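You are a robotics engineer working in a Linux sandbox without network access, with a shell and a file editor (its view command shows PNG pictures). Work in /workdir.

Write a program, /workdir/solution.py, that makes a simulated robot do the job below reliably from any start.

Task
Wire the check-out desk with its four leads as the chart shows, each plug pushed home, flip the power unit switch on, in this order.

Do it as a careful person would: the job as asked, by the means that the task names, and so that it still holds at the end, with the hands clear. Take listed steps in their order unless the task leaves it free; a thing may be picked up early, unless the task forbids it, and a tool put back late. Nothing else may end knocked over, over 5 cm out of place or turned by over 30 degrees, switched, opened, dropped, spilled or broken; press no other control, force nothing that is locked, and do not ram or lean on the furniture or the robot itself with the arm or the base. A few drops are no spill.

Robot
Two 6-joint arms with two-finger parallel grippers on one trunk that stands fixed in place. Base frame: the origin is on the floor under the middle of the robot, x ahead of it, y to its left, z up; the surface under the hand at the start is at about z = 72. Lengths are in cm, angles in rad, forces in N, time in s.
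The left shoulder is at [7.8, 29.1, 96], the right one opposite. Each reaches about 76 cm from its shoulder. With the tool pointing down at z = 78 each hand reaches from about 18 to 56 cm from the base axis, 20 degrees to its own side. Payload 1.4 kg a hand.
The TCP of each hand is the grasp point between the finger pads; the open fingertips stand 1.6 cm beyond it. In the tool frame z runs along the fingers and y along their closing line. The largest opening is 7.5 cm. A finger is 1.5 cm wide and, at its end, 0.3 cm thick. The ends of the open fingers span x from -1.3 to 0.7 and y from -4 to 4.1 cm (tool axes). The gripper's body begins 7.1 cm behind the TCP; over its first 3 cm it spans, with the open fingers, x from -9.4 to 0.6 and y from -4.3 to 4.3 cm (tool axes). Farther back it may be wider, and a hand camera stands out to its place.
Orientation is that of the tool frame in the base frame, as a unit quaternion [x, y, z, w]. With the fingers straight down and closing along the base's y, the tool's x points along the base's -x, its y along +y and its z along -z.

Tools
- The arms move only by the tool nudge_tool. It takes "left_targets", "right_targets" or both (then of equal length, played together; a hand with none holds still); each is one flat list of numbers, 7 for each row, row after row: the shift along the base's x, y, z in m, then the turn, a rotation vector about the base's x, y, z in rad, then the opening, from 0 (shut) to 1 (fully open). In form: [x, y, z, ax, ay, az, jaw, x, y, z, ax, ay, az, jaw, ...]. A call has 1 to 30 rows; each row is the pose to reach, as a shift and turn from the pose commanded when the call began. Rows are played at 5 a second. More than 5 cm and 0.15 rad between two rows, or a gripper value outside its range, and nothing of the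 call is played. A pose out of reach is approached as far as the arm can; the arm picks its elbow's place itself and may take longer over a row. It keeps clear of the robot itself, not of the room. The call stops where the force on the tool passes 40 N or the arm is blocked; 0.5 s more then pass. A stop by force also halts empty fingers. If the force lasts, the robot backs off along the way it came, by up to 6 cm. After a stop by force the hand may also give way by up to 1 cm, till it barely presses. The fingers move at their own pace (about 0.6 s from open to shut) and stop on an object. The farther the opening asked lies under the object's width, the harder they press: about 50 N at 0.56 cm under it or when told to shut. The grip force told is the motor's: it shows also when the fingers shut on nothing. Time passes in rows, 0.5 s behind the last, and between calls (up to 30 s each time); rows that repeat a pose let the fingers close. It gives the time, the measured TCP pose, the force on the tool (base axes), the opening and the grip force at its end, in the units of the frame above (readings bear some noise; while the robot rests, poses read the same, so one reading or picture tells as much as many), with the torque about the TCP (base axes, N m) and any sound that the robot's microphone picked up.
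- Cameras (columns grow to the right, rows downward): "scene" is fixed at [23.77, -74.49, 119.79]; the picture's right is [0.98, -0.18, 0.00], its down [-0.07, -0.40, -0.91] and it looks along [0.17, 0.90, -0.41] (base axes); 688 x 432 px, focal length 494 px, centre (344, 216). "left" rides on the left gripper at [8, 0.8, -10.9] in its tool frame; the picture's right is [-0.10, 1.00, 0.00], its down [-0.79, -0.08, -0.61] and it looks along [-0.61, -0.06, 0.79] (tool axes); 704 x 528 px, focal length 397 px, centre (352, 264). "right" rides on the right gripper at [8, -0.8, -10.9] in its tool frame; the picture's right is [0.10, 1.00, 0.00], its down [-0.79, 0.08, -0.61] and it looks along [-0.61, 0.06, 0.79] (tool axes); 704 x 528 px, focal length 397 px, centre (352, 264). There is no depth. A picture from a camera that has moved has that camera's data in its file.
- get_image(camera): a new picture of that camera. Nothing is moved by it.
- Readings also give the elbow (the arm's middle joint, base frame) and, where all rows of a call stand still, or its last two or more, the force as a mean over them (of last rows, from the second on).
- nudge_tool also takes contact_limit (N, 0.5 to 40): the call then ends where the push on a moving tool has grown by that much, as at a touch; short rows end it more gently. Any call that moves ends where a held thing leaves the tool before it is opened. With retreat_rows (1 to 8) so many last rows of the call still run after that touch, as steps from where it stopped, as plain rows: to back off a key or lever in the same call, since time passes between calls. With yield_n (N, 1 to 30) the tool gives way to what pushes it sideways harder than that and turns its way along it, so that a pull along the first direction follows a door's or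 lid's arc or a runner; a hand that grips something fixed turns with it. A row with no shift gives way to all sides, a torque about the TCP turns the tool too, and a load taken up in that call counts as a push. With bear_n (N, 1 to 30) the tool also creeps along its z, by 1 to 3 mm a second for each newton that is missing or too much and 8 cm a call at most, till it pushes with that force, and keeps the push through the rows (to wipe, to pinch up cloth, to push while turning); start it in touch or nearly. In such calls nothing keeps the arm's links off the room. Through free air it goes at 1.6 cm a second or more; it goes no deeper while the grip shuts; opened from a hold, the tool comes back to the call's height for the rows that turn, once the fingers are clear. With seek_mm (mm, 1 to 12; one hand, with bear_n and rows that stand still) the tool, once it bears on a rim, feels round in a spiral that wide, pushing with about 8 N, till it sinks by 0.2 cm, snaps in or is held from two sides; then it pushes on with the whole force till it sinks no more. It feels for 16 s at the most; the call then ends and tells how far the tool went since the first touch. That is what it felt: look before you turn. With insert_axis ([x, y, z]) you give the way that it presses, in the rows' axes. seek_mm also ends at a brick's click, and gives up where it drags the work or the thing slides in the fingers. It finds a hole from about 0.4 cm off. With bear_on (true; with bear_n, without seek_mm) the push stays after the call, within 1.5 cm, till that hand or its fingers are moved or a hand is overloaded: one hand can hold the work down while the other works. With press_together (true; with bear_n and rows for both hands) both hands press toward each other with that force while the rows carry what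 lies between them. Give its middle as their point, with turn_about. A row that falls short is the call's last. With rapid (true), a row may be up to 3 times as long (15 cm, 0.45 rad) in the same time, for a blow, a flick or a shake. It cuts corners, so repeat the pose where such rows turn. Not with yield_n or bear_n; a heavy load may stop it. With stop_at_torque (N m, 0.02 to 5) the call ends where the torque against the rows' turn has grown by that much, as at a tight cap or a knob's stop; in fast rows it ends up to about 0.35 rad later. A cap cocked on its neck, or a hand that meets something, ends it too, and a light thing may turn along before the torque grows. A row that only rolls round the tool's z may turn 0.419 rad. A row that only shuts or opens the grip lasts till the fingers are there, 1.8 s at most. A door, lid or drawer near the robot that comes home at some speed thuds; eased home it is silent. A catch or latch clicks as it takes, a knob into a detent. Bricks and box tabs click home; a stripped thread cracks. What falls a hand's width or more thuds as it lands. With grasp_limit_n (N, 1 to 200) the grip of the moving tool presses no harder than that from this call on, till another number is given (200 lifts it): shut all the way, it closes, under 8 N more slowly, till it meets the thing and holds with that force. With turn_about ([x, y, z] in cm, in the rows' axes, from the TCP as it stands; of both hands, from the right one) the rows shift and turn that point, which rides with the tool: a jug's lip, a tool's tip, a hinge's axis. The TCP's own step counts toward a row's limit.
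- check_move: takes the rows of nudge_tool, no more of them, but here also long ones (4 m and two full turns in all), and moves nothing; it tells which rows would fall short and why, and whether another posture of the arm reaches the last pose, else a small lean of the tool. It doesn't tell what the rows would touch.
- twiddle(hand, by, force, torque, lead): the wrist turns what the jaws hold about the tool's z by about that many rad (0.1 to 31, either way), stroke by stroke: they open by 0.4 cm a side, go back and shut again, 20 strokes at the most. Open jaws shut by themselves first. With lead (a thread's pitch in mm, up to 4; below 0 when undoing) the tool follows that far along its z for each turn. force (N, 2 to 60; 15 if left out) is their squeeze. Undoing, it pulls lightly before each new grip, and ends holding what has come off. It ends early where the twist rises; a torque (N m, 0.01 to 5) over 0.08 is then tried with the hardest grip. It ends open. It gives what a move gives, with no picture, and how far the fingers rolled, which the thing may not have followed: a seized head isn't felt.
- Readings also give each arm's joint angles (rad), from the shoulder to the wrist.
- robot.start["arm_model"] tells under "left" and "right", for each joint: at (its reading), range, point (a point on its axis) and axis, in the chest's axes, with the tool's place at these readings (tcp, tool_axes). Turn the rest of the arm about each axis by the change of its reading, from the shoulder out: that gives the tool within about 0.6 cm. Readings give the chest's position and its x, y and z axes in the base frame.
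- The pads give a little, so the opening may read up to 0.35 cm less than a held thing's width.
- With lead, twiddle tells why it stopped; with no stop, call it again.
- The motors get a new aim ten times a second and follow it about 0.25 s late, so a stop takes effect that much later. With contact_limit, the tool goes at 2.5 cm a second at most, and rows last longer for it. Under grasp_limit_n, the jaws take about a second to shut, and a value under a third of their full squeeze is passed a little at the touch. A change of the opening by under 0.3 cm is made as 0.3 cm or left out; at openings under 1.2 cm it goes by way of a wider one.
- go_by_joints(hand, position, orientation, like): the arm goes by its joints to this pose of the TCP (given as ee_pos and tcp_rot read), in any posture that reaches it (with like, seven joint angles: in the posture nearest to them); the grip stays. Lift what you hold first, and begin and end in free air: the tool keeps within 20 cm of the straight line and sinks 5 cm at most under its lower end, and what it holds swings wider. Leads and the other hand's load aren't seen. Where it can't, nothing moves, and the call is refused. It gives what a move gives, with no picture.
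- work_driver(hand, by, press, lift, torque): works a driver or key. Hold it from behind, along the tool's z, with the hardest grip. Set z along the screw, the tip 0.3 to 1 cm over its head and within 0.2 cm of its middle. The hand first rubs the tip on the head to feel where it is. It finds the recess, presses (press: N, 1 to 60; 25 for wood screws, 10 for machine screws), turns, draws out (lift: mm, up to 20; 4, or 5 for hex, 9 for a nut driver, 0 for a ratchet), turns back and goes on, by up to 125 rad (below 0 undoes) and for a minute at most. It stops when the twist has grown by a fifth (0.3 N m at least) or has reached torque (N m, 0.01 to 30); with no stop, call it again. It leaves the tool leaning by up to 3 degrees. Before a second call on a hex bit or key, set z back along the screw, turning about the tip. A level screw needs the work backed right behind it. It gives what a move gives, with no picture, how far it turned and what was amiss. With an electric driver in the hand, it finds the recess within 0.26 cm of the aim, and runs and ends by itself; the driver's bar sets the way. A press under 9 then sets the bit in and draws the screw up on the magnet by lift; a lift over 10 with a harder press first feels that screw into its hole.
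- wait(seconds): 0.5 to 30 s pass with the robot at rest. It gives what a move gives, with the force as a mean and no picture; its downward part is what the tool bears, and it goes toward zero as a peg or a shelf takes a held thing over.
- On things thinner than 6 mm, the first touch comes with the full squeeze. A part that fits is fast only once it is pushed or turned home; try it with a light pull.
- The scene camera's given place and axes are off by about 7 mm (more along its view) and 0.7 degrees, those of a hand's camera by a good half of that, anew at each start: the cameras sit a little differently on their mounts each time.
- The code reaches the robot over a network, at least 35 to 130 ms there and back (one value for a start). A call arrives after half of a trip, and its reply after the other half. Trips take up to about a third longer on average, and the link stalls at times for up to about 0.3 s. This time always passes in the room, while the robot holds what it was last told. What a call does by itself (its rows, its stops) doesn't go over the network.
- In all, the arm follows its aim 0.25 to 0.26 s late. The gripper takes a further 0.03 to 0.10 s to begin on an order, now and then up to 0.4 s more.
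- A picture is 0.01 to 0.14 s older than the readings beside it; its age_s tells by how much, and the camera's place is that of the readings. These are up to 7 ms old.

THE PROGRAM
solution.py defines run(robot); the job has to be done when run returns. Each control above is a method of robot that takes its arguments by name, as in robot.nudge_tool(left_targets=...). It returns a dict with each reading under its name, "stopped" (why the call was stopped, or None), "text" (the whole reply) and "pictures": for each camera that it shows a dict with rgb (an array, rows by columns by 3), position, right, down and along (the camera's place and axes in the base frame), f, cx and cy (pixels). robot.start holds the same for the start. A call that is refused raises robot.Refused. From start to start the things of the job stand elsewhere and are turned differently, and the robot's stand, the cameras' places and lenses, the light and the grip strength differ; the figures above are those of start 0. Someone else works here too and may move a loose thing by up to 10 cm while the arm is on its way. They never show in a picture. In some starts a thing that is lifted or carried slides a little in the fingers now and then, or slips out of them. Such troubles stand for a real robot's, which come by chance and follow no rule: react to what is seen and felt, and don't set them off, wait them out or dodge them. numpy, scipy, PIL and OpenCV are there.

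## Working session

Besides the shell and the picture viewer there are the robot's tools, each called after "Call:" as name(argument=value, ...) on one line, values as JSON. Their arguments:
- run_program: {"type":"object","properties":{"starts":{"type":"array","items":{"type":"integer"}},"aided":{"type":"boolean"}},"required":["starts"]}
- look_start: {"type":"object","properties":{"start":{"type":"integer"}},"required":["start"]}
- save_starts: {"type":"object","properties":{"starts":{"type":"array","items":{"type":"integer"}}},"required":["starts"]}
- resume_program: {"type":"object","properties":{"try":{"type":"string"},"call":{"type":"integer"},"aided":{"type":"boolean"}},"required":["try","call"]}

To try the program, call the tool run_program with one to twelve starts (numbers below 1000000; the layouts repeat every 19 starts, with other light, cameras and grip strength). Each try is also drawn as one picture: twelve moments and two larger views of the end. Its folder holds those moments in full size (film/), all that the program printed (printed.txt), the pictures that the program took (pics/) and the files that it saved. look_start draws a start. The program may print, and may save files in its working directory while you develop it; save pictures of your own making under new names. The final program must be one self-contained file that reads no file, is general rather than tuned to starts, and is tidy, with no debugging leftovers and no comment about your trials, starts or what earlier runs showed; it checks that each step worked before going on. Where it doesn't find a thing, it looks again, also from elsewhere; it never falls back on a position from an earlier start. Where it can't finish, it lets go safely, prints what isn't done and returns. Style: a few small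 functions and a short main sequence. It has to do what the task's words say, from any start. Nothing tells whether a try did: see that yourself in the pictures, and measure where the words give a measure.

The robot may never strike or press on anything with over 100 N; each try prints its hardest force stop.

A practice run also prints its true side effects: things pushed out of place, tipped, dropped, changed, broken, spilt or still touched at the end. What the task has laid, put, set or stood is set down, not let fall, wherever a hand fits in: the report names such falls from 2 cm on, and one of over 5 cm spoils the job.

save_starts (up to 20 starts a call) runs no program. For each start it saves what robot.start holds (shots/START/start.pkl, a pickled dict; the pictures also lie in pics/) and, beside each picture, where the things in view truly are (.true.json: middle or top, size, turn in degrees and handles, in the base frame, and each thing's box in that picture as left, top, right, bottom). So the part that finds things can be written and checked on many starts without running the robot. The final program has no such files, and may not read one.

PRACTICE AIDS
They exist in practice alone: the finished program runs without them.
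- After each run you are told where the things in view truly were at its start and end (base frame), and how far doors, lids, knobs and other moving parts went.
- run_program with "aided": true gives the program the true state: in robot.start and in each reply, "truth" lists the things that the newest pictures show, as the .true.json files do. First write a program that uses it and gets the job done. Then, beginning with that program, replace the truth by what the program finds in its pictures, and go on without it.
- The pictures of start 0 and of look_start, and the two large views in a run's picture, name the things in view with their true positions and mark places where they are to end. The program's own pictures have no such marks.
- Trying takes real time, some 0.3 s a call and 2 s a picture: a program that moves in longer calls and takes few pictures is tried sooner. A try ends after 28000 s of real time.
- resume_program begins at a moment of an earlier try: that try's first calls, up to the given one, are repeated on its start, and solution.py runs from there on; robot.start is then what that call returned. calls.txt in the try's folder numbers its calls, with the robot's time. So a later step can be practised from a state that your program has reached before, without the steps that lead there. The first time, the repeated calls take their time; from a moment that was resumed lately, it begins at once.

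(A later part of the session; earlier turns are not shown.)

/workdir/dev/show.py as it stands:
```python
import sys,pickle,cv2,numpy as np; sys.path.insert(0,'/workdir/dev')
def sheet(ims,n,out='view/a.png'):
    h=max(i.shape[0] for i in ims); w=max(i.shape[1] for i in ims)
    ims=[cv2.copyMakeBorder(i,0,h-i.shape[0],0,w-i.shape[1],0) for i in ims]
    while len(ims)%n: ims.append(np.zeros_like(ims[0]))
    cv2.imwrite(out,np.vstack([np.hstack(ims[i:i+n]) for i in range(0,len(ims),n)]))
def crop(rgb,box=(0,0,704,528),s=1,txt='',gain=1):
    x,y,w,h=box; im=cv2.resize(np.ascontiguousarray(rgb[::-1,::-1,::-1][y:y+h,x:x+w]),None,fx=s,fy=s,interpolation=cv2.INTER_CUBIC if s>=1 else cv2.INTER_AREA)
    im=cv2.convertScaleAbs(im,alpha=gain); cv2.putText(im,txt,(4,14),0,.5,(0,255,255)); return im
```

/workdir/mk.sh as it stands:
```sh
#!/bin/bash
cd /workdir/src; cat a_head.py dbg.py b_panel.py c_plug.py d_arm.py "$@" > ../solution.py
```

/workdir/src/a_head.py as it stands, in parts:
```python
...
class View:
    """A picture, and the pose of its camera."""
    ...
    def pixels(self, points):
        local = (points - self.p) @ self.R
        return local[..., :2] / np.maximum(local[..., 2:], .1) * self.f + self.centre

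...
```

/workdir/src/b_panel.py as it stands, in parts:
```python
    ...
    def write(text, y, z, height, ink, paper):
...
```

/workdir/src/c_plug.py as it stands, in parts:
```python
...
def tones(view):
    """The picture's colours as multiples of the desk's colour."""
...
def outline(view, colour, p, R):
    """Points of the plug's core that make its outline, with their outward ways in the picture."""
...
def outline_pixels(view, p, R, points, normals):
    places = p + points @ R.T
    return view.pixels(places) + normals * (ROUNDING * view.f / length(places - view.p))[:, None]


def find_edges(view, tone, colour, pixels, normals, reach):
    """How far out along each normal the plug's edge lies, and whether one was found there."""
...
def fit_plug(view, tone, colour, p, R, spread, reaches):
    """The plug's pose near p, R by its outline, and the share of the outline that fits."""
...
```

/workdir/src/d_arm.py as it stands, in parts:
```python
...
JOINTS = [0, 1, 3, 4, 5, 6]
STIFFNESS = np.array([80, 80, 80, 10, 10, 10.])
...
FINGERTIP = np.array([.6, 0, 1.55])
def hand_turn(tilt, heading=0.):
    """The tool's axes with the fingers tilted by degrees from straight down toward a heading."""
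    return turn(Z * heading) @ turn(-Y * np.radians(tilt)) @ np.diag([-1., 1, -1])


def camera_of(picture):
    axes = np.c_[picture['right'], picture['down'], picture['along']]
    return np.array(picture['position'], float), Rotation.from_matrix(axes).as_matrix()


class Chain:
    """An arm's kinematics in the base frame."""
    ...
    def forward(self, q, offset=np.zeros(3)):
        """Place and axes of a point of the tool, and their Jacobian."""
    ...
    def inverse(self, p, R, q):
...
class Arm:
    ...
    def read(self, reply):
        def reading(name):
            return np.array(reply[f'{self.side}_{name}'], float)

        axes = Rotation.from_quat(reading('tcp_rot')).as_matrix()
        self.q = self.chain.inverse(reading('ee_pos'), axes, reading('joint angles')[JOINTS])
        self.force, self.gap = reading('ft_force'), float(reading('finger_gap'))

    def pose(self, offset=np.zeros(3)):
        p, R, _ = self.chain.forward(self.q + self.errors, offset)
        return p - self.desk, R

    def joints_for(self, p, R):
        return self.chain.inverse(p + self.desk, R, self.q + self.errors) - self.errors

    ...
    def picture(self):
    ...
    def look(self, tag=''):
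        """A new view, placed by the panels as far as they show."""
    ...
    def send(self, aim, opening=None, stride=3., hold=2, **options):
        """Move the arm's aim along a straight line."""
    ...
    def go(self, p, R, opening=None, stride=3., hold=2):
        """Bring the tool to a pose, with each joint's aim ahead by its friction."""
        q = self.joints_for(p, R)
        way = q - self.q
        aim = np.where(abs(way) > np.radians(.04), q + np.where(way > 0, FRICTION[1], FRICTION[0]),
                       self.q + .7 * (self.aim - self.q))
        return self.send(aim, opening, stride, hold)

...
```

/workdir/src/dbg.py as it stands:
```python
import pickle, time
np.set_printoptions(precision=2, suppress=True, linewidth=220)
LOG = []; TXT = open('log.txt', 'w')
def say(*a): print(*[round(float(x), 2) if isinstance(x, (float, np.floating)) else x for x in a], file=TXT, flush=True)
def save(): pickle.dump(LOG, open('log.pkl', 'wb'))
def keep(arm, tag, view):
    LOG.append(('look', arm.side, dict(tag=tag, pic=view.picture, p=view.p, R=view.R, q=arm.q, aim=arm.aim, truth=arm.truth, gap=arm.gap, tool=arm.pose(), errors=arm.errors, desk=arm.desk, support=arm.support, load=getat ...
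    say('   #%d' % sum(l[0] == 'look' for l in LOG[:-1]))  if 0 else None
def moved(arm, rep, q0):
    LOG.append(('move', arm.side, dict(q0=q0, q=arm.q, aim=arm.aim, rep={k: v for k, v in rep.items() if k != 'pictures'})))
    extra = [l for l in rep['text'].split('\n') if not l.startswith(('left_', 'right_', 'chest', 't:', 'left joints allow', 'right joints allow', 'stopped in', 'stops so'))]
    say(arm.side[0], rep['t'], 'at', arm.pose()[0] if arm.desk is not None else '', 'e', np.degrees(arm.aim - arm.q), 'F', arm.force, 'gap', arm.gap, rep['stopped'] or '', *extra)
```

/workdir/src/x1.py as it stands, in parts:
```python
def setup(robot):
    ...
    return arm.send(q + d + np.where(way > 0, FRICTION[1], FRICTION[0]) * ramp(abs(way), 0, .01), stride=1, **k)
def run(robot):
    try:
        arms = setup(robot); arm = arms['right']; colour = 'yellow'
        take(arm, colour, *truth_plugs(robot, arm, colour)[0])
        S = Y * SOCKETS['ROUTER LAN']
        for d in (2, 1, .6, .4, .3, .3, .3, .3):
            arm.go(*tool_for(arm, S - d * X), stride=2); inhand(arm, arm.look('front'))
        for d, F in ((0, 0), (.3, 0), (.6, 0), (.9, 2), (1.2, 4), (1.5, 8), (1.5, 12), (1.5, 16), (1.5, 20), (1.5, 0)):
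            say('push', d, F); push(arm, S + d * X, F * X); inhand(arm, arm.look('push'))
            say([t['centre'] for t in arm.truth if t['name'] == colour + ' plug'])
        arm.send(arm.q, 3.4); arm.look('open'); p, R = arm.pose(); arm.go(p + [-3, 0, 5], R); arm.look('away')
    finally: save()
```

Call:
run_program(starts=[0], aided=true)

```text
start 0: the program ran to its end; ended at 325 s after 367 calls; force stops 0; side effects: none; picture: runs/007_start0/film.png
truly, at the start (base frame, cm): grey lead middle [27.1, -11.0, 72.2]; grey plug middle [37.8, 7.6, 72.6], turned -83.0 degrees; grey plug middle [42.1, -26.1, 72.6], turned -83.0 degrees; blue lead middle [35.5, 21.9, 72.3]; blue plug middle [42.9, 32.1, 72.6], turned -83.0 degrees; blue plug middle [45.1, 13.7, 72.6], turned -83.0 degrees; yellow lead middle [30.4, -14.8, 72.3]; yellow plug middle [35.5, -3.3, 72.7], turned -70.0 degrees; yellow plug middle [41.7, -20.3, 72.7], turned -70.0 degrees; black lead middle [27.4, 31.6, 72.2]; black plug middle [44.1, 45.3, 72.6], turned -104.0 degrees; black plug middle [36.0, 11.8, 72.6], turned -104.0 degrees; power unit switch middle [53.5, -27.5, 78.3], turned to -14.0 degrees (shut -14.0, open 14.0)
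truly, at the end (base frame, cm): grey lead middle [27.1, -11.0, 72.2]; grey plug middle [37.8, 7.6, 72.6], turned -83.0 degrees; grey plug middle [42.1, -26.1, 72.6], turned -83.0 degrees; blue lead middle [37.8, 22.9, 72.7]; blue plug middle [47.4, 31.8, 74.8], turned -90.0 degrees; blue plug middle [45.1, 13.7, 72.6], turned -86.0 degrees; yellow lead middle [33.4, -6.9, 73.1]; yellow plug middle [36.2, -0.8, 72.7], turned -97.0 degrees; yellow plug middle [47.7, -10.2, 75.1], turned -90.0 degrees; black lead middle [33.0, 26.6, 72.5]; black plug middle [44.2, 45.2, 72.6], turned -91.0 degrees; black plug middle [46.7, 7.5, 72.9], turned -98.0 degrees; power unit switch middle [53.5, -27.5, 78.3], turned to -14.0 degrees (shut -14.0, open 14.0)
truly, parts that move: power unit switch turns from -14 (shut) to 14 (open) degrees: -14 at the start, -14 to -14 on the way, -14 at the end
```

```bash
cd /workdir; grep -A1 -E "BLOCK|BEAR" runs/007_start0/log.txt | cut -c1-250;  grep -E "RESULT|held|found" runs/007_start0/log.txt | cut -c1-200
```

```text
BLOCK
r 116.9 at [ -2.19 -20.28   1.25] e [0. 0. 0. 0. 0. 0.] F [ 2.9  3.6 -1.7] gap 1.7 stopped in row 26 (right hand): the arm was blocked; the commanded pose is now the measured one heard: snap
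--
BEAR
r 121.9 at [ -2.09 -20.41   1.55] e [  1.95  -8.52  21.33 -27.51   5.04   1.02] F [-28.4  -4.1  15.6] gap 1.7 
  found [(array([ -7.94, -30.27,  -2.27]), np.float64(0.810126582278481))]
  found [(array([ -7.93, -30.25,  -2.29]), np.float64(0.8205128205128205))]
  held [ -7.86 -30.2   -2.28] 0.77 [-0.2   0.02  1.49] [0.9  0.89 0.17]
RESULT yellow [0, 0.15, 0] before [-0.3   0.03 -0.02] touch [-0.08  0.24  0.01] after [0.35 0.21 0.02] [-8.9 -1.8  2.7]
RESULT yellow [0, -0.28, 0] before [-0.46 -0.37 -0.1 ] touch [ 0.   -0.37 -0.08] after [ 0.35 -0.37 -0.01] [-8.1 -1.6  2.1]
RESULT yellow [0, 0, 0.15] before [-0.55 -0.07  0.09] touch [ 0.07 -0.07  0.14] after [ 0.5  -0.03  0.08] [-6.8 -1.6  1.6]
RESULT yellow [0, 0, 0.28] before [-0.39  0.03  0.21] touch [ 0.19 -0.11  0.38] after [ 0.41 -0.07  0.2 ] [-7.3 -2.5  1.4]
RESULT yellow [0, 0, -0.15] before [-0.39  0.01 -0.13] touch [ 0.09 -0.23 -0.14] after [ 0.6   0.01 -0.06] [-8.4 -2.6  2.4]
RESULT yellow [0, 0, -0.28] before [-0.34 -0.08 -0.33] touch [ 0.18 -0.14 -0.29] after [ 0.61  0.   -0.06] [-8.  -2.7  2.9]
RESULT yellow [0, 0, 0] before [-0.26  0.18  0.07] touch [ 0.05 -0.05 -0.03] after [ 0.56 -0.01 -0.04] [-8.6 -2.3  1.1]
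RESULT push 4 [ 0.79  0.01 -0.05] [-13.   -3.1   2.9] None None
RESULT push 6 [ 1.04  0.02 -0.05] [-12.3  -0.6   2.6] None None
RESULT push 8 [ 1.08  0.02 -0.05] [-14.3  -2.    2.2] None None
RESULT push 10 [ 1.12  0.02 -0.04] [-15.7  -2.    2.3] None None
RESULT push 12 [ 1.15  0.02 -0.05] [-18.1  -1.3   1.8] None None
RESULT push 14 [ 1.17  0.02 -0.05] [-19.4  -1.9   1.4] None None
RESULT push 16 [ 1.21  0.02 -0.05] [0.  1.1 1.2] None stopped in row 4 (right hand): the arm was blocked; the commanded pose is now the measured one
  found [(array([-6.57, 22.09, -2.35]), np.float64(1.0))]
  found [(array([-6.57, 22.09, -2.35]), np.float64(1.0))]
  held [-6.55 22.06 -2.32] 0.92 [-0.37  0.    1.59] [-0.49  1.04 -0.44]
RESULT blue [0, 0.15, 0] before [-0.51  0.2  -0.22] touch [-0.28  0.12 -0.27] after [ 0.37  0.14 -0.08] [-7.3  0.7  2.7]
RESULT blue [0, -0.28, 0] before [-0.57 -0.27 -0.19] touch [ 0.03 -0.25 -0.13] after [ 0.31 -0.24 -0.12] [-7.5  0.3  2.1]
RESULT blue [0, 0, 0.15] before [-0.55  0.01  0.01] touch [-0.05  0.07  0.01] after [ 0.29  0.09 -0.12] [-7.4  0.3  3.7]
RESULT blue [0, 0, 0.28] before [-0.63  0.03  0.08] touch [ 0.06 -0.    0.18] after [0.31 0.01 0.2 ] [-7.9  0.1  2.2]
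RESULT blue [0, 0, -0.15] before [-0.69  0.01 -0.4 ] touch [-0.16  0.03 -0.35] after [ 0.4   0.06 -0.08] [-9.  -0.9  3.9]
RESULT blue [0, 0, -0.28] before [-0.62 -0.01 -0.51] touch [ 0.18  0.02 -0.32] after [ 0.42  0.04 -0.12] [-8.2  0.4  3.6]
RESULT blue [0, 0, 0] before [-0.48 -0.   -0.18] touch [-0.19  0.01 -0.24] after [ 0.39  0.04 -0.12] [-8.3  0.3  2. ]
RESULT push 4 [ 0.52  0.05 -0.12] [-11.   -0.2   3.4] None None
RESULT push 6 [ 0.54  0.05 -0.12] [-11.3   1.2   3.4] None None
RESULT push 8 [ 0.56  0.04 -0.12] [-14.2  -0.8   3.8] None None
RESULT push 10 [ 0.67  0.05 -0.12] [-14.   -0.2   3.2] None None
RESULT push 12 [ 0.7   0.05 -0.12] [-14.9  -0.1   2.3] None None
RESULT push 14 [ 0.74  0.05 -0.12] [-0.5  0.5  0.2] None stopped in row 5 (left hand): the arm was blocked; the commanded pose is now the measured one
  found [(array([-13.51,   1.75,  -2.37]), np.float64(0.9846153846153847))]
  found [(array([-13.52,   1.75,  -2.34]), np.float64(1.0))]
  held [-13.5    1.73  -2.35] 0.39 [-0.3  0.   1.6] [-1.11  1.08 -0.91]
RESULT black [0, 0.15, 0] before [-0.29  0.24  0.15] touch [0.35 0.09 0.31] after [ 0.48  0.08 -0.05] [-7.5  3.2  1.2]
RESULT black [0, -0.28, 0] before [-0.06 -0.53  0.28] touch [ 0.38 -0.3   0.24] after [ 0.38 -0.31  0.12] [-9.1  3.1  2.2]
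RESULT black [0, 0, 0.15] before [ 0.03 -0.04  0.48] touch [ 0.38 -0.06  0.44] after [0.48 0.03 0.13] [-7.5  3.   1.2]
RESULT black [0, 0, 0.28] before [-0.15  0.01  0.5 ] touch [0.38 0.   0.57] after [ 0.38 -0.02  0.36] [-9.8  3.4  3. ]
RESULT black [0, 0, -0.15] before [-0.06 -0.05  0.14] touch [0.23 0.12 0.04] after [ 0.5   0.08 -0.04] [-8.4  3.   1. ]
RESULT black [0, 0, -0.28] before [-0.12 -0.03  0.03] touch [ 0.31  0.12 -0.05] after [ 0.51  0.08 -0.04] [-8.6  2.3  3.7]
RESULT black [0, 0, 0] before [-0.17 -0.11  0.2 ] touch [ 0.35 -0.09  0.26] after [ 0.39  0.37 -0.28] [-7.9  3.3  1.3]
RESULT push 4 [ 0.39  0.37 -0.29] [-13.1   3.1   2.7] None None
RESULT push 6 [ 0.4   0.37 -0.29] [-15.4   3.5   4.1] None None
RESULT push 8 [ 0.4   0.37 -0.29] [-17.8   4.3   2.6] None None
RESULT push 10 [ 0.4   0.37 -0.29] [-19.1   4.9   3.6] None None
RESULT push 12 [ 0.4   0.37 -0.29] [-20.    2.7   4.8] None None
RESULT push 14 [ 0.4   0.36 -0.29] [-24.    4.2   3.8] None None
RESULT push 16 [ 0.4   0.36 -0.29] [-26.5   4.2   3.8] None None
RESULT push 18 [ 0.4   0.37 -0.29] [-29.6   4.1   3.6] None None
RESULT push 20 [ 0.39  0.4  -0.34] [ 2.  -2.4 -0.3] None stopped in row 4 (left hand): the arm was blocked; the commanded pose is now the measured one
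```

```bash
cd /workdir; rm -f view/a.png; python - <<'E'
import sys; sys.path.insert(0,'dev')
from show import *
np.set_printoptions(precision=2,suppress=True,linewidth=200)
L=pickle.load(open('runs/007_start0/log.pkl','rb'))
ims=[]; P={}
last=None; sync={'left':0,'right':0}
for i,(k,s,d) in enumerate(L):
    if k=='move':
        tag=L[i+1][2].get('tag') if i+1<len(L) else ''
        if d['rep']['stopped']: sync[s]=1
        if tag in('front','near','hover','above','around','cal','rest','lifted','away') and not sync[s]:
            P.setdefault(s,[]).append((np.degrees(d['q']-d['q0']),np.degrees(d['aim']-d['q'])))
    elif d['tag'] in('push','rest','bear','open','away') and d['truth']:
        t=[t['centre'] for t in d['truth'] if 'plug' in t['name'] and t['centre'][2]>74]
        if t!=last: print(s,d['tag'],t); last=t
for s in P:
  for j in range(6):
    im=np.full((300,300,3),255,'u1'); cv2.line(im,(150,0),(150,300),(200,200,200)); 
    for v in(-1,0,1): cv2.line(im,(0,150-v*70),(300,150-v*70),(200,200,200))
    for dq,e in P[s]: cv2.circle(im,(int(150+np.arcsinh(dq[j]*5)*28),int(150-e[j]*70)),2,(0,0,200),-1)
    cv2.putText(im,s+' J%d'%(j+1),(4,14),0,.5,(0,0,0)); ims.append(im)
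sheet(ims,6)
E
```

```text
left rest []
right push [[47.2, -10.2, 75.1]]
right push [[47.4, -10.2, 75.1]]
right push [[47.5, -10.2, 75.1]]
right push [[47.6, -10.2, 75.1]]
right bear [[47.7, -10.3, 75.4]]
right open [[47.7, -10.2, 75.1]]
left push [[47.2, 31.8, 74.9], [47.7, -10.2, 75.1]]
left push [[47.3, 31.8, 74.9], [47.7, -10.2, 75.1]]
left push [[47.4, 31.8, 74.9], [47.7, -10.2, 75.1]]
left open [[47.4, 31.8, 74.8], [47.7, -10.2, 75.1]]
left push [[47.4, 31.8, 74.8], [47.7, -10.2, 75.1], [46.9, 7.6, 74.8]]
left rest [[47.4, 31.8, 74.8], [47.7, -10.2, 75.1], [46.9, 7.7, 74.8]]
left open [[47.4, 31.8, 74.8], [47.7, -10.2, 75.1]]
```

View /workdir/view/a.png

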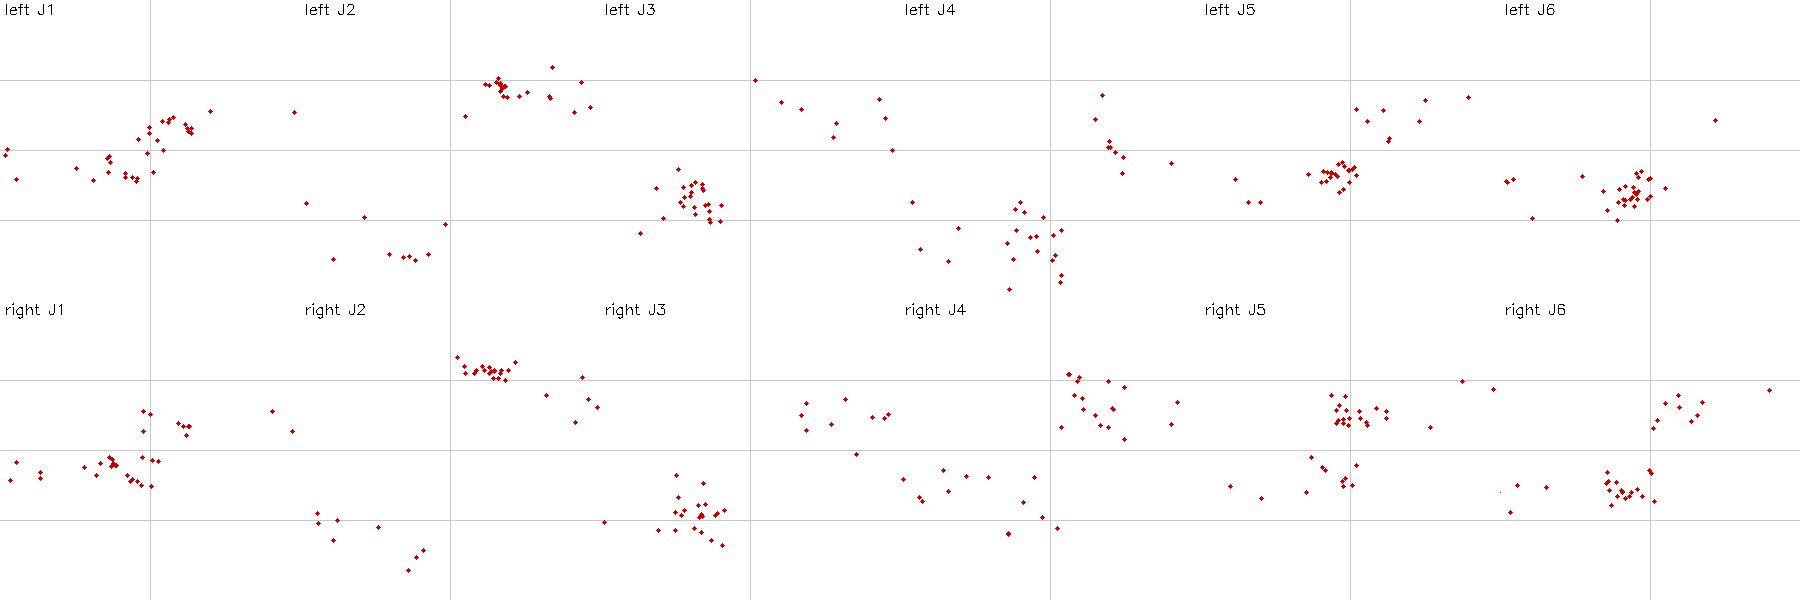

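```bash
cd /workdir; rm -f view/a.png; cat > dev/env.py <<'E'
import sys; sys.path.insert(0,'/workdir/dev')
from show import *
for f in('a_head','b_panel','c_plug'): exec(open(f'/workdir/src/{f}.py').read())
np.set_printoptions(precision=2,suppress=True,linewidth=200)
def looks(run): return [dict(d,side=s) for k,s,d in pickle.load(open(f'/workdir/runs/{run}/log.pkl','rb')) if k=='look']
def vw(d): return View(d['pic'],d['p'],d['R'])
def overlay(v,colour,p,R,r=75,s=3,txt='',gain=1.5):
    t=tones(v); pts,nr=outline(v,colour,p,R); px=outline_pixels(v,p,R,pts,nr); off,f=find_edges(v,t,colour,px,nr,2)
    c=v.pixels(p).round(); im=cv2.getRectSubPix(v.picture['rgb'],(2*r+1,2*r+1),tuple(c))[:,:,::-1]
    im=cv2.convertScaleAbs(cv2.resize(im,None,fx=s,fy=s,interpolation=cv2.INTER_CUBIC),alpha=gain)
    for a,n,o,k in zip(px,nr,off,f):
        cv2.circle(im,tuple(((a+n*o*k-c+r+.5)*s).astype(int)),1,(0,255,0) if k and abs(o)<1 else (0,255,255) if k else (0,0,255),-1)
    im=im[::-1,::-1].copy(); cv2.putText(im,txt,(3,14),0,.5,(0,255,255)); return im
E
python - <<'E'
exec(open('/workdir/dev/env.py').read())
V=looks('007_start0'); ims=[]
for col in('blue','black'):
    I=[i for i,d in enumerate(V) if d['load'] and d['load'][0]==col]; i0=I[0]
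    for i in(i0-1,i0,i0+1,i0+5):
        d=V[i]; c,lp,lR=V[max(i,i0)]['load']; tp,tR=d['tool']; v=vw(d)
        p,R,sh=fit_plug(v,tones(v),col,tp+tR@lp,tR@lR,(.3,.1,.3,.02,.1,.03),(6,4,2,2))
        ims.append(overlay(v,col,p,R,txt='%s %.2f %s'%(d['tag'],sh,R.T@(p-tp-tR@lp))))
sheet(ims,4)
E
```

```text
(no output)
```

View /workdir/view/a.png

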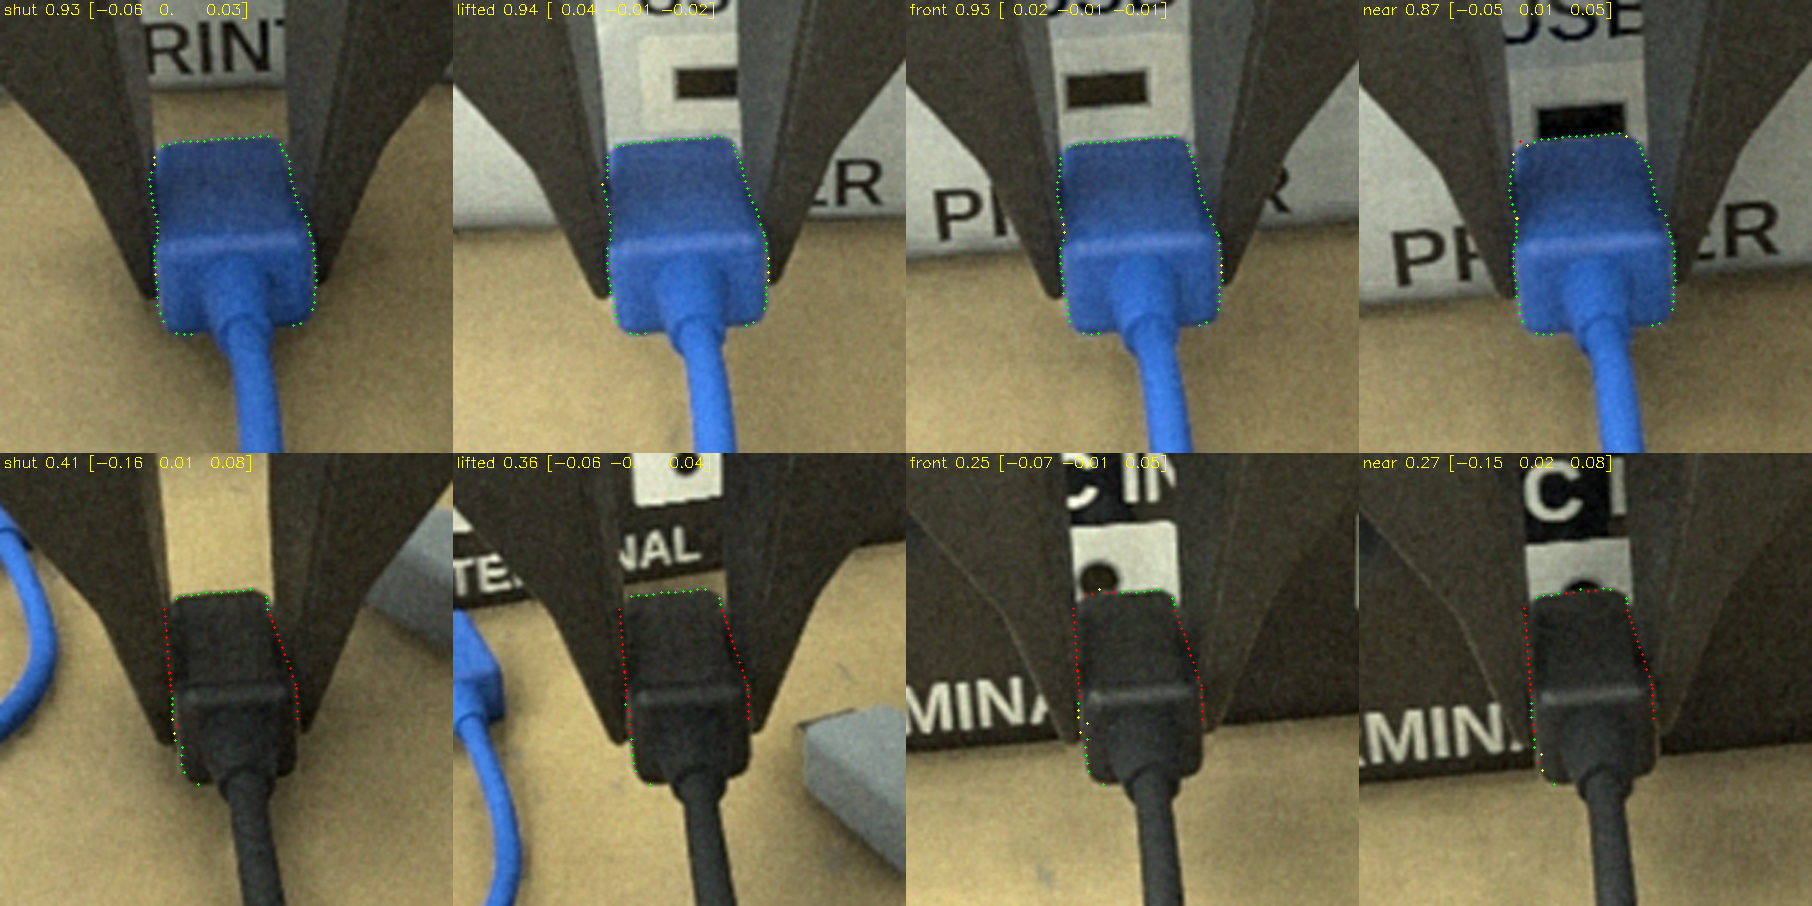

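```bash
cd /workdir; python - <<'E'
exec(open('/workdir/dev/env.py').read()); exec(open('/workdir/src/d_arm.py').read())
st=pickle.load(open('shots/0/start.pkl','rb'))
for side in('left','right'):
    C=Chain(st,side); rng=np.array(st['arm_model'][side]['range'])[JOINTS]
    for dx in(44.2,49.2):
      print(side,dx)
      for y in(-32,-20,-14,-9,-4,2,8,13,18,25,30,40,50):
        if (side=='left' and y<-15) or (side=='right' and y>30): continue
        try:
            R=hand_turn(30); p=np.array([dx-2.6,y,76.1]); q=C.inverse(p,R,C.zero); J=C.forward(q,np.array([-2,0,2.7]))[2][:3]/100
            d=J.T@[28,0,0]/STIFFNESS; pc=C.forward(q+d)[0]
            print('  y',y,'q',np.degrees(q).round(),'d',np.degrees(d).round(),'cmd',(pc-p).round(),'ok' if ((q+d>rng[:,0])&(q+d<rng[:,1])).all() else 'LIMIT')
        except Trouble: print('  y',y,'out')
E
```

```text
left 44.2
  y -14 q [ 55.  70.  45.  46. 114.  51.] d [ -9.  -2.  -3. -23.  22.   0.] cmd [17.  4. 11.] ok
  y -9 q [ 51.  58.  70.  32. 113.  47.] d [ -8.  -3.  -4. -25.  21.   0.] cmd [16.  2. 12.] ok
  y -4 q [ 48.  50.  87.  23. 112.  43.] d [ -7.  -3.  -5. -27.  20.   0.] cmd [16.  1. 13.] ok
  y 2 q [ 42.  42. 102.  13. 110.  38.] d [ -6.  -3.  -6. -29.  18.   0.] cmd [16. -0. 14.] ok
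  y 8 q [ 35.  36. 114.   5. 107.  31.] d [ -4.  -3.  -7. -32.  15.   0.] cmd [16. -1. 16.] ok
  y 13 q [ 29.  31. 122.  -0. 104.  25.] d [ -3.  -4.  -8. -35.  12.   0.] cmd [17. -1. 17.] ok
  y 18 q [ 21.  28. 128.  -5. 100.  18.] d [ -2.  -4.  -8. -37.   9.   0.] cmd [17. -1. 18.] ok
  y 25 q [  9.  26. 133.  -9.  95.   8.] d [ -1.  -4.  -9. -39.   4.   0.] cmd [18. -1. 20.] ok
  y 30 q [  0.  25. 134.  -9.  90.  -0.] d [  0.  -4.  -9. -39.  -0.   0.] cmd [18. -0. 20.] ok
  y 40 q [-18.  27. 130.  -6.  81. -16.] d [  2.  -4.  -9. -37.  -8.   0.] cmd [17.  1. 19.] ok
  y 50 q [-33.  34. 117.   3.  74. -29.] d [  4.  -4.  -7. -33. -14.   0.] cmd [16.  1. 16.] ok
left 49.2
  y -14 out
  y -9 q [ 47.  66.  53.  39. 112.  43.] d [ -8.  -3.  -4. -27.  20.   0.] cmd [17.  3. 13.] ok
  y -4 q [ 43.  57.  73.  28. 110.  39.] d [ -7.  -3.  -5. -29.  18.   0.] cmd [16.  2. 14.] ok
  y 2 q [ 38.  48.  90.  18. 108.  34.] d [ -6.  -3.  -6. -31.  16.   0.] cmd [16.  1. 15.] ok
  y 8 q [ 31.  42. 102.  10. 105.  28.] d [ -4.  -4.  -7. -34.  13.   0.] cmd [16. -0. 17.] ok
  y 13 q [ 25.  38. 110.   5. 102.  22.] d [ -3.  -4.  -8. -36.  11.   0.] cmd [17. -0. 18.] ok
  y 18 q [ 18.  35. 115.   1.  99.  16.] d [ -2.  -4.  -8. -37.   8.   0.] cmd [17. -1. 19.] ok
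  y 25 q [  8.  33. 120.  -3.  94.   7.] d [ -1.  -4.  -9. -39.   3.   0.] cmd [17. -0. 20.] ok
  y 30 q [  0.  32. 121.  -3.  90.  -0.] d [  0.  -4.  -9. -39.  -0.   0.] cmd [17. -0. 20.] ok
  y 40 q [-15.  34. 117.  -1.  82. -13.] d [  2.  -4.  -8. -38.  -7.   0.] cmd [17.  1. 20.] ok
  y 50 q [-29.  40. 105.   8.  76. -26.] d [  4.  -4.  -7. -34. -12.   0.] cmd [16.  0. 17.] ok
right 44.2
  y -32 q [ -4.  25. 134.  -9.  88.  -3.] d [  0.  -4.  -9. -39.  -2.  -0.] cmd [18. -0. 20.] ok
  y -20 q [ 18.  27. 130.  -6.  99.  16.] d [ -2.  -4.  -9. -37.   8.  -0.] cmd [17.  1. 19.] ok
  y -14 q [ 27.  31. 123.  -1. 103.  24.] d [ -3.  -4.  -8. -35.  12.  -0.] cmd [17.  1. 17.] ok
  y -9 q [ 34.  35. 116.   4. 106.  30.] d [ -4.  -4.  -7. -33.  15.  -0.] cmd [16.  1. 16.] ok
  y -4 q [ 40.  40. 106.  10. 109.  36.] d [ -5.  -3.  -6. -30.  17.  -0.] cmd [16.  0. 15.] ok
  y 2 q [ 46.  47.  92.  19. 111.  42.] d [ -6.  -3.  -5. -28.  19.  -0.] cmd [16. -1. 13.] ok
  y 8 q [ 51.  56.  74.  30. 113.  47.] d [ -8.  -3.  -5. -25.  21.  -0.] cmd [16. -2. 12.] ok
  y 13 q [ 54.  67.  52.  43. 114.  50.] d [ -9.  -2.  -4. -23.  22.  -0.] cmd [17. -3. 11.] ok
  y 18 out
  y 25 out
  y 30 out
right 49.2
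  y -32 q [ -3.  32. 121.  -3.  88.  -3.] d [  0.  -4.  -9. -39.  -1.  -0.] cmd [17. -0. 20.] ok
  y -20 q [ 15.  34. 117.  -1.  98.  13.] d [ -2.  -4.  -8. -38.   7.  -0.] cmd [17.  1. 20.] ok
  y -14 q [ 24.  37. 111.   4. 102.  21.] d [ -3.  -4.  -8. -36.  10.  -0.] cmd [17.  1. 18.] ok
  y -9 q [ 30.  41. 103.   9. 105.  27.] d [ -4.  -4.  -7. -34.  13.  -0.] cmd [16.  0. 17.] ok
  y -4 q [ 36.  46.  94.  15. 107.  32.] d [ -5.  -3.  -6. -32.  15.  -0.] cmd [16. -0. 16.] ok
  y 2 q [ 42.  54.  79.  24. 109.  38.] d [ -6.  -3.  -6. -30.  18.  -0.] cmd [16. -2. 14.] ok
  y 8 q [ 46.  64.  58.  36. 111.  42.] d [ -8.  -3.  -5. -27.  19.  -0.] cmd [17. -3. 13.] ok
  y 13 out
  y 18 out
  y 25 out
  y 30 out
```

```bash
cd /workdir; rm -f view/a.png; python - <<'E'
exec(open('/workdir/dev/env.py').read())
V=looks('007_start0')
ims=[crop(V[i]['pic']['rgb'],txt=V[i]['tag'],gain=1.3) for i in(2,3)]
for s in(9,6): ims.append(cv2.imread(f'shots/{s}/pics/000_scene.png'))
sheet(ims,2)
E
```

```text
(no output)
```

View /workdir/view/a.png

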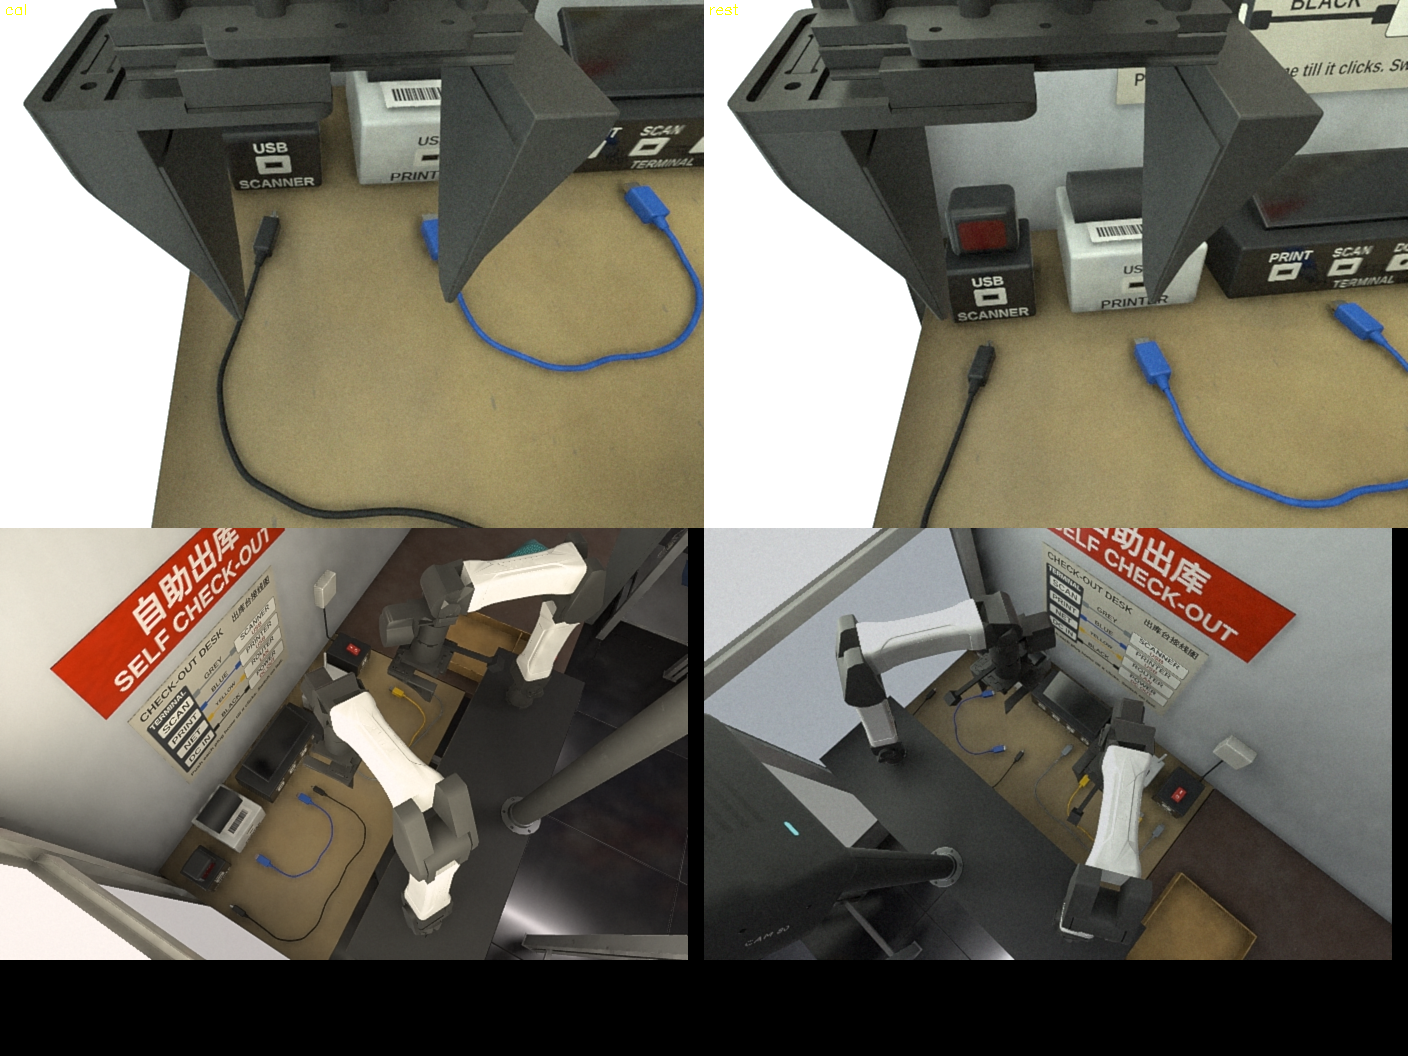

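```bash
cd /workdir; rm -f view/a.png; python - <<'E'
exec(open('/workdir/dev/env.py').read()); import json,glob
exec(open('/workdir/src/d_arm.py').read())
ims=[]
for s in(0,6,9,10):
    d=pickle.load(open(f'shots/{s}/start.pkl','rb'))
    sw=[t for f in glob.glob(f'shots/{s}/pics/*.true.json') for t in json.load(open(f))['things'] if 'switch' in t['name']][0]['centre']
    off=np.array([sw[0]-4.3,sw[1]+37.5,75]); pic=d['pictures']['scene']; p,R=camera_of(pic); v=View(pic,p-off,R); im=cv2.convertScaleAbs(pic['rgb'][:,:,::-1],alpha=1.3).copy(); print(s,v.p,off)
    for y,c in((42,(0,0,255)),(46,(0,255,0)),(50,(255,0,0))):
        P=v.pixels(np.array([[11,y,60],[11,y,-3],[-33,y,-3.]])); cv2.polylines(im,[P.round().astype('i4')],False,c,1)
    ims.append(im)
sheet(ims,2)
E
```

```text
0 [-25.43 -84.49  44.79] [49.2 10.  75. ]
6 [-31.88 -22.07 100.86] [44.2  5.  75. ]
9 [-31.12  30.84  99.8 ] [49.2 10.  75. ]
10 [-26.78  23.8  100.25] [49.2 10.  75. ]
```

View /workdir/view/a.png

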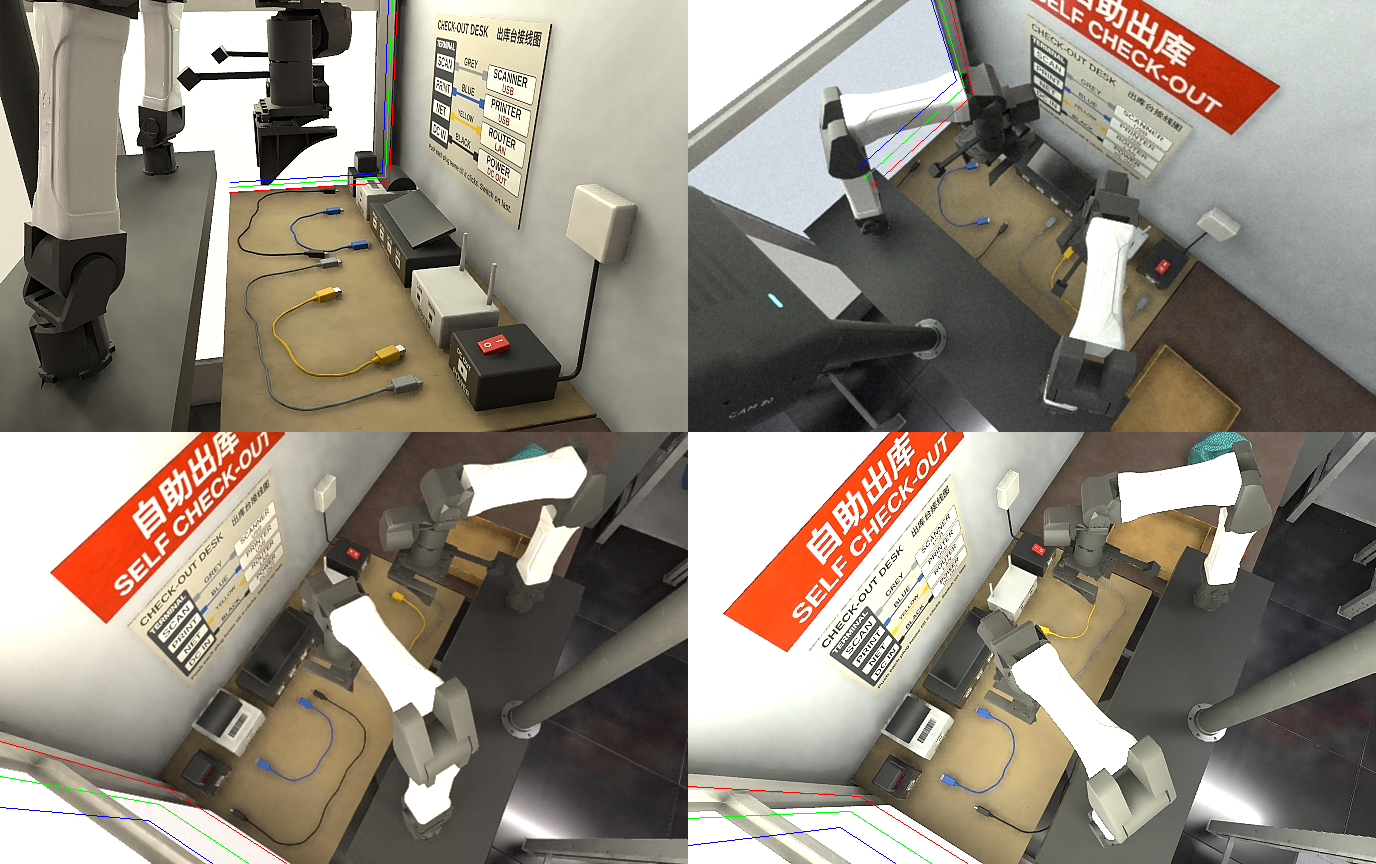

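```bash
cd /workdir; python - <<'E'
s=open('src/x1.py').read()
s=s[:s.index('def run(')]
s+='''
def run(robot):
    try:
        arms = setup(robot); L, R = arms['left'], arms['right']
        say([t for t in robot.start['truth'] if 'switch' in t['name'] or 'plug' in t['name']])
        for p, t in (([-10, 20, 0], 30), ([-22, 20, -1], 30), ([-3, -35, 0], 30)):
            rows = L.rows([L.joints_for(np.array(p), hand_turn(t))] if p[1] > 0 else [L.joints_for(np.array([-15, -18, 5]), hand_turn(30))], 3, 8)
            r = robot.check_move(left_targets=np.ravel(rows).tolist()); say(len(rows), r)
        L.go(np.array([-12, 33, 2]), hand_turn(30), 3.2)
        for y in (36, 38, 40, 42, 44):
            r = L.send(L.joints_for(np.array([-12, y, 2]), hand_turn(30)), stride=.5); L.look('win')
            if abs(L.aim - L.q)[0] > np.radians(1.5): break
        L.go(np.array([-15, 28, 14]), hand_turn(15))
        S = np.array([5.0, -37.5, 3.4]); O = hand_turn(42)
        R.go(np.array([-2, -37.5, 14]), hand_turn(30), 0); R.look('sw')
        R.go(S + [0, 0, 7] - O @ FINGERTIP, O); R.look('sw')
        for z in (2, .6, .3, 0, -.3, -.6, -1, -1.5):
            R.go(S + [0, 0, z] - O @ FINGERTIP, O, stride=.5); R.look('press'); say(R.pose(FINGERTIP)[0], [t for t in R.truth if 'switch' in t['name']])
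        R.go(S + [0, 0, 7] - O @ FINGERTIP, O); R.look('sw')
        R.go(np.array([-2, -37.5, 14]), hand_turn(30), 0); R.look('sw')
    finally: save()
'''
open('src/x3.py','w').write(s)
E
./mk.sh x3.py
```

```text
(no output)
```

Call:
run_program(starts=[4], aided=true)

```text
start 4: the program crashed; ended at 9 s after 10 calls; force stops 0; side effects: none; picture: runs/008_start4/film.png
truly, at the start (base frame, cm): grey lead middle [24.2, -1.6, 72.2]; grey plug middle [40.0, 12.8, 72.6], turned -100.0 degrees; grey plug middle [33.9, -20.7, 72.6], turned -100.0 degrees; blue lead middle [31.7, 38.3, 72.3]; blue plug middle [41.5, 46.2, 72.6], turned -99.0 degrees; blue plug middle [38.6, 27.9, 72.6], turned -99.0 degrees; yellow lead middle [33.8, -6.4, 72.3]; yellow plug middle [40.7, 4.0, 72.7], turned -79.0 degrees; yellow plug middle [44.0, -13.6, 72.7], turned -79.0 degrees; black lead middle [27.1, 38.3, 72.2]; black plug middle [43.3, 52.6, 72.6], turned -101.0 degrees; black plug middle [36.4, 18.8, 72.6], turned -101.0 degrees; power unit switch middle [53.5, -22.5, 78.3], turned to -14.0 degrees (shut -14.0, open 14.0)
truly, at the end (base frame, cm): grey lead middle [24.2, -1.6, 72.2]; grey plug middle [40.0, 12.8, 72.6], turned -100.0 degrees; grey plug middle [33.9, -20.7, 72.6], turned -100.0 degrees; blue lead middle [31.7, 38.3, 72.3]; blue plug middle [41.5, 46.2, 72.6], turned -99.0 degrees; blue plug middle [38.6, 27.9, 72.6], turned -99.0 degrees; yellow lead middle [33.8, -6.4, 72.3]; yellow plug middle [40.7, 4.0, 72.7], turned -79.0 degrees; yellow plug middle [44.0, -13.6, 72.7], turned -79.0 degrees; black lead middle [27.1, 38.3, 72.2]; black plug middle [43.3, 52.6, 72.6], turned -101.0 degrees; black plug middle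 [36.4, 18.8, 72.6], turned -101.0 degrees; power unit switch middle [53.5, -22.5, 78.3], turned to -14.0 degrees (shut -14.0, open 14.0)
truly, parts that move: power unit switch turns from -14 (shut) to 14 (open) degrees: -14 at the start, -14 to -14 on the way, -14 at the end
Traceback (most recent call last):
  File "solution.py", line 659, in run
    arms = setup(robot); L, R = arms['left'], arms['right']
  File "solution.py", line 610, in setup
    assert arm.find_desk()
           ~~~~~~~~~~~~~^^
AssertionError
```

```bash
cd /workdir; tail -n +21 runs/008_start4/log.txt | cut -c1-900 | awk '{ if (NR>4) print substr($0,1,230); else print }'; rm -f view/a.png;  python - <<'E'
exec(open('/workdir/dev/env.py').read())
V=looks('008_start4')
sheet([crop(d['pic']['rgb'],txt=d['tag'],gain=1.3) for d in V if d['tag']=='sw'],2)
E
```

```text
Traceback (most recent call last):
  File "<stdin>", line 3, in <module>
  File "/workdir/dev/show.py", line 3, in sheet
    h=max(i.shape[0] for i in ims); w=max(i.shape[1] for i in ims)
ValueError: max() iterable argument is empty
```

View /workdir/view/a.png

```text
The path /workdir/view/a.png does not exist. Please provide a valid path.
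```

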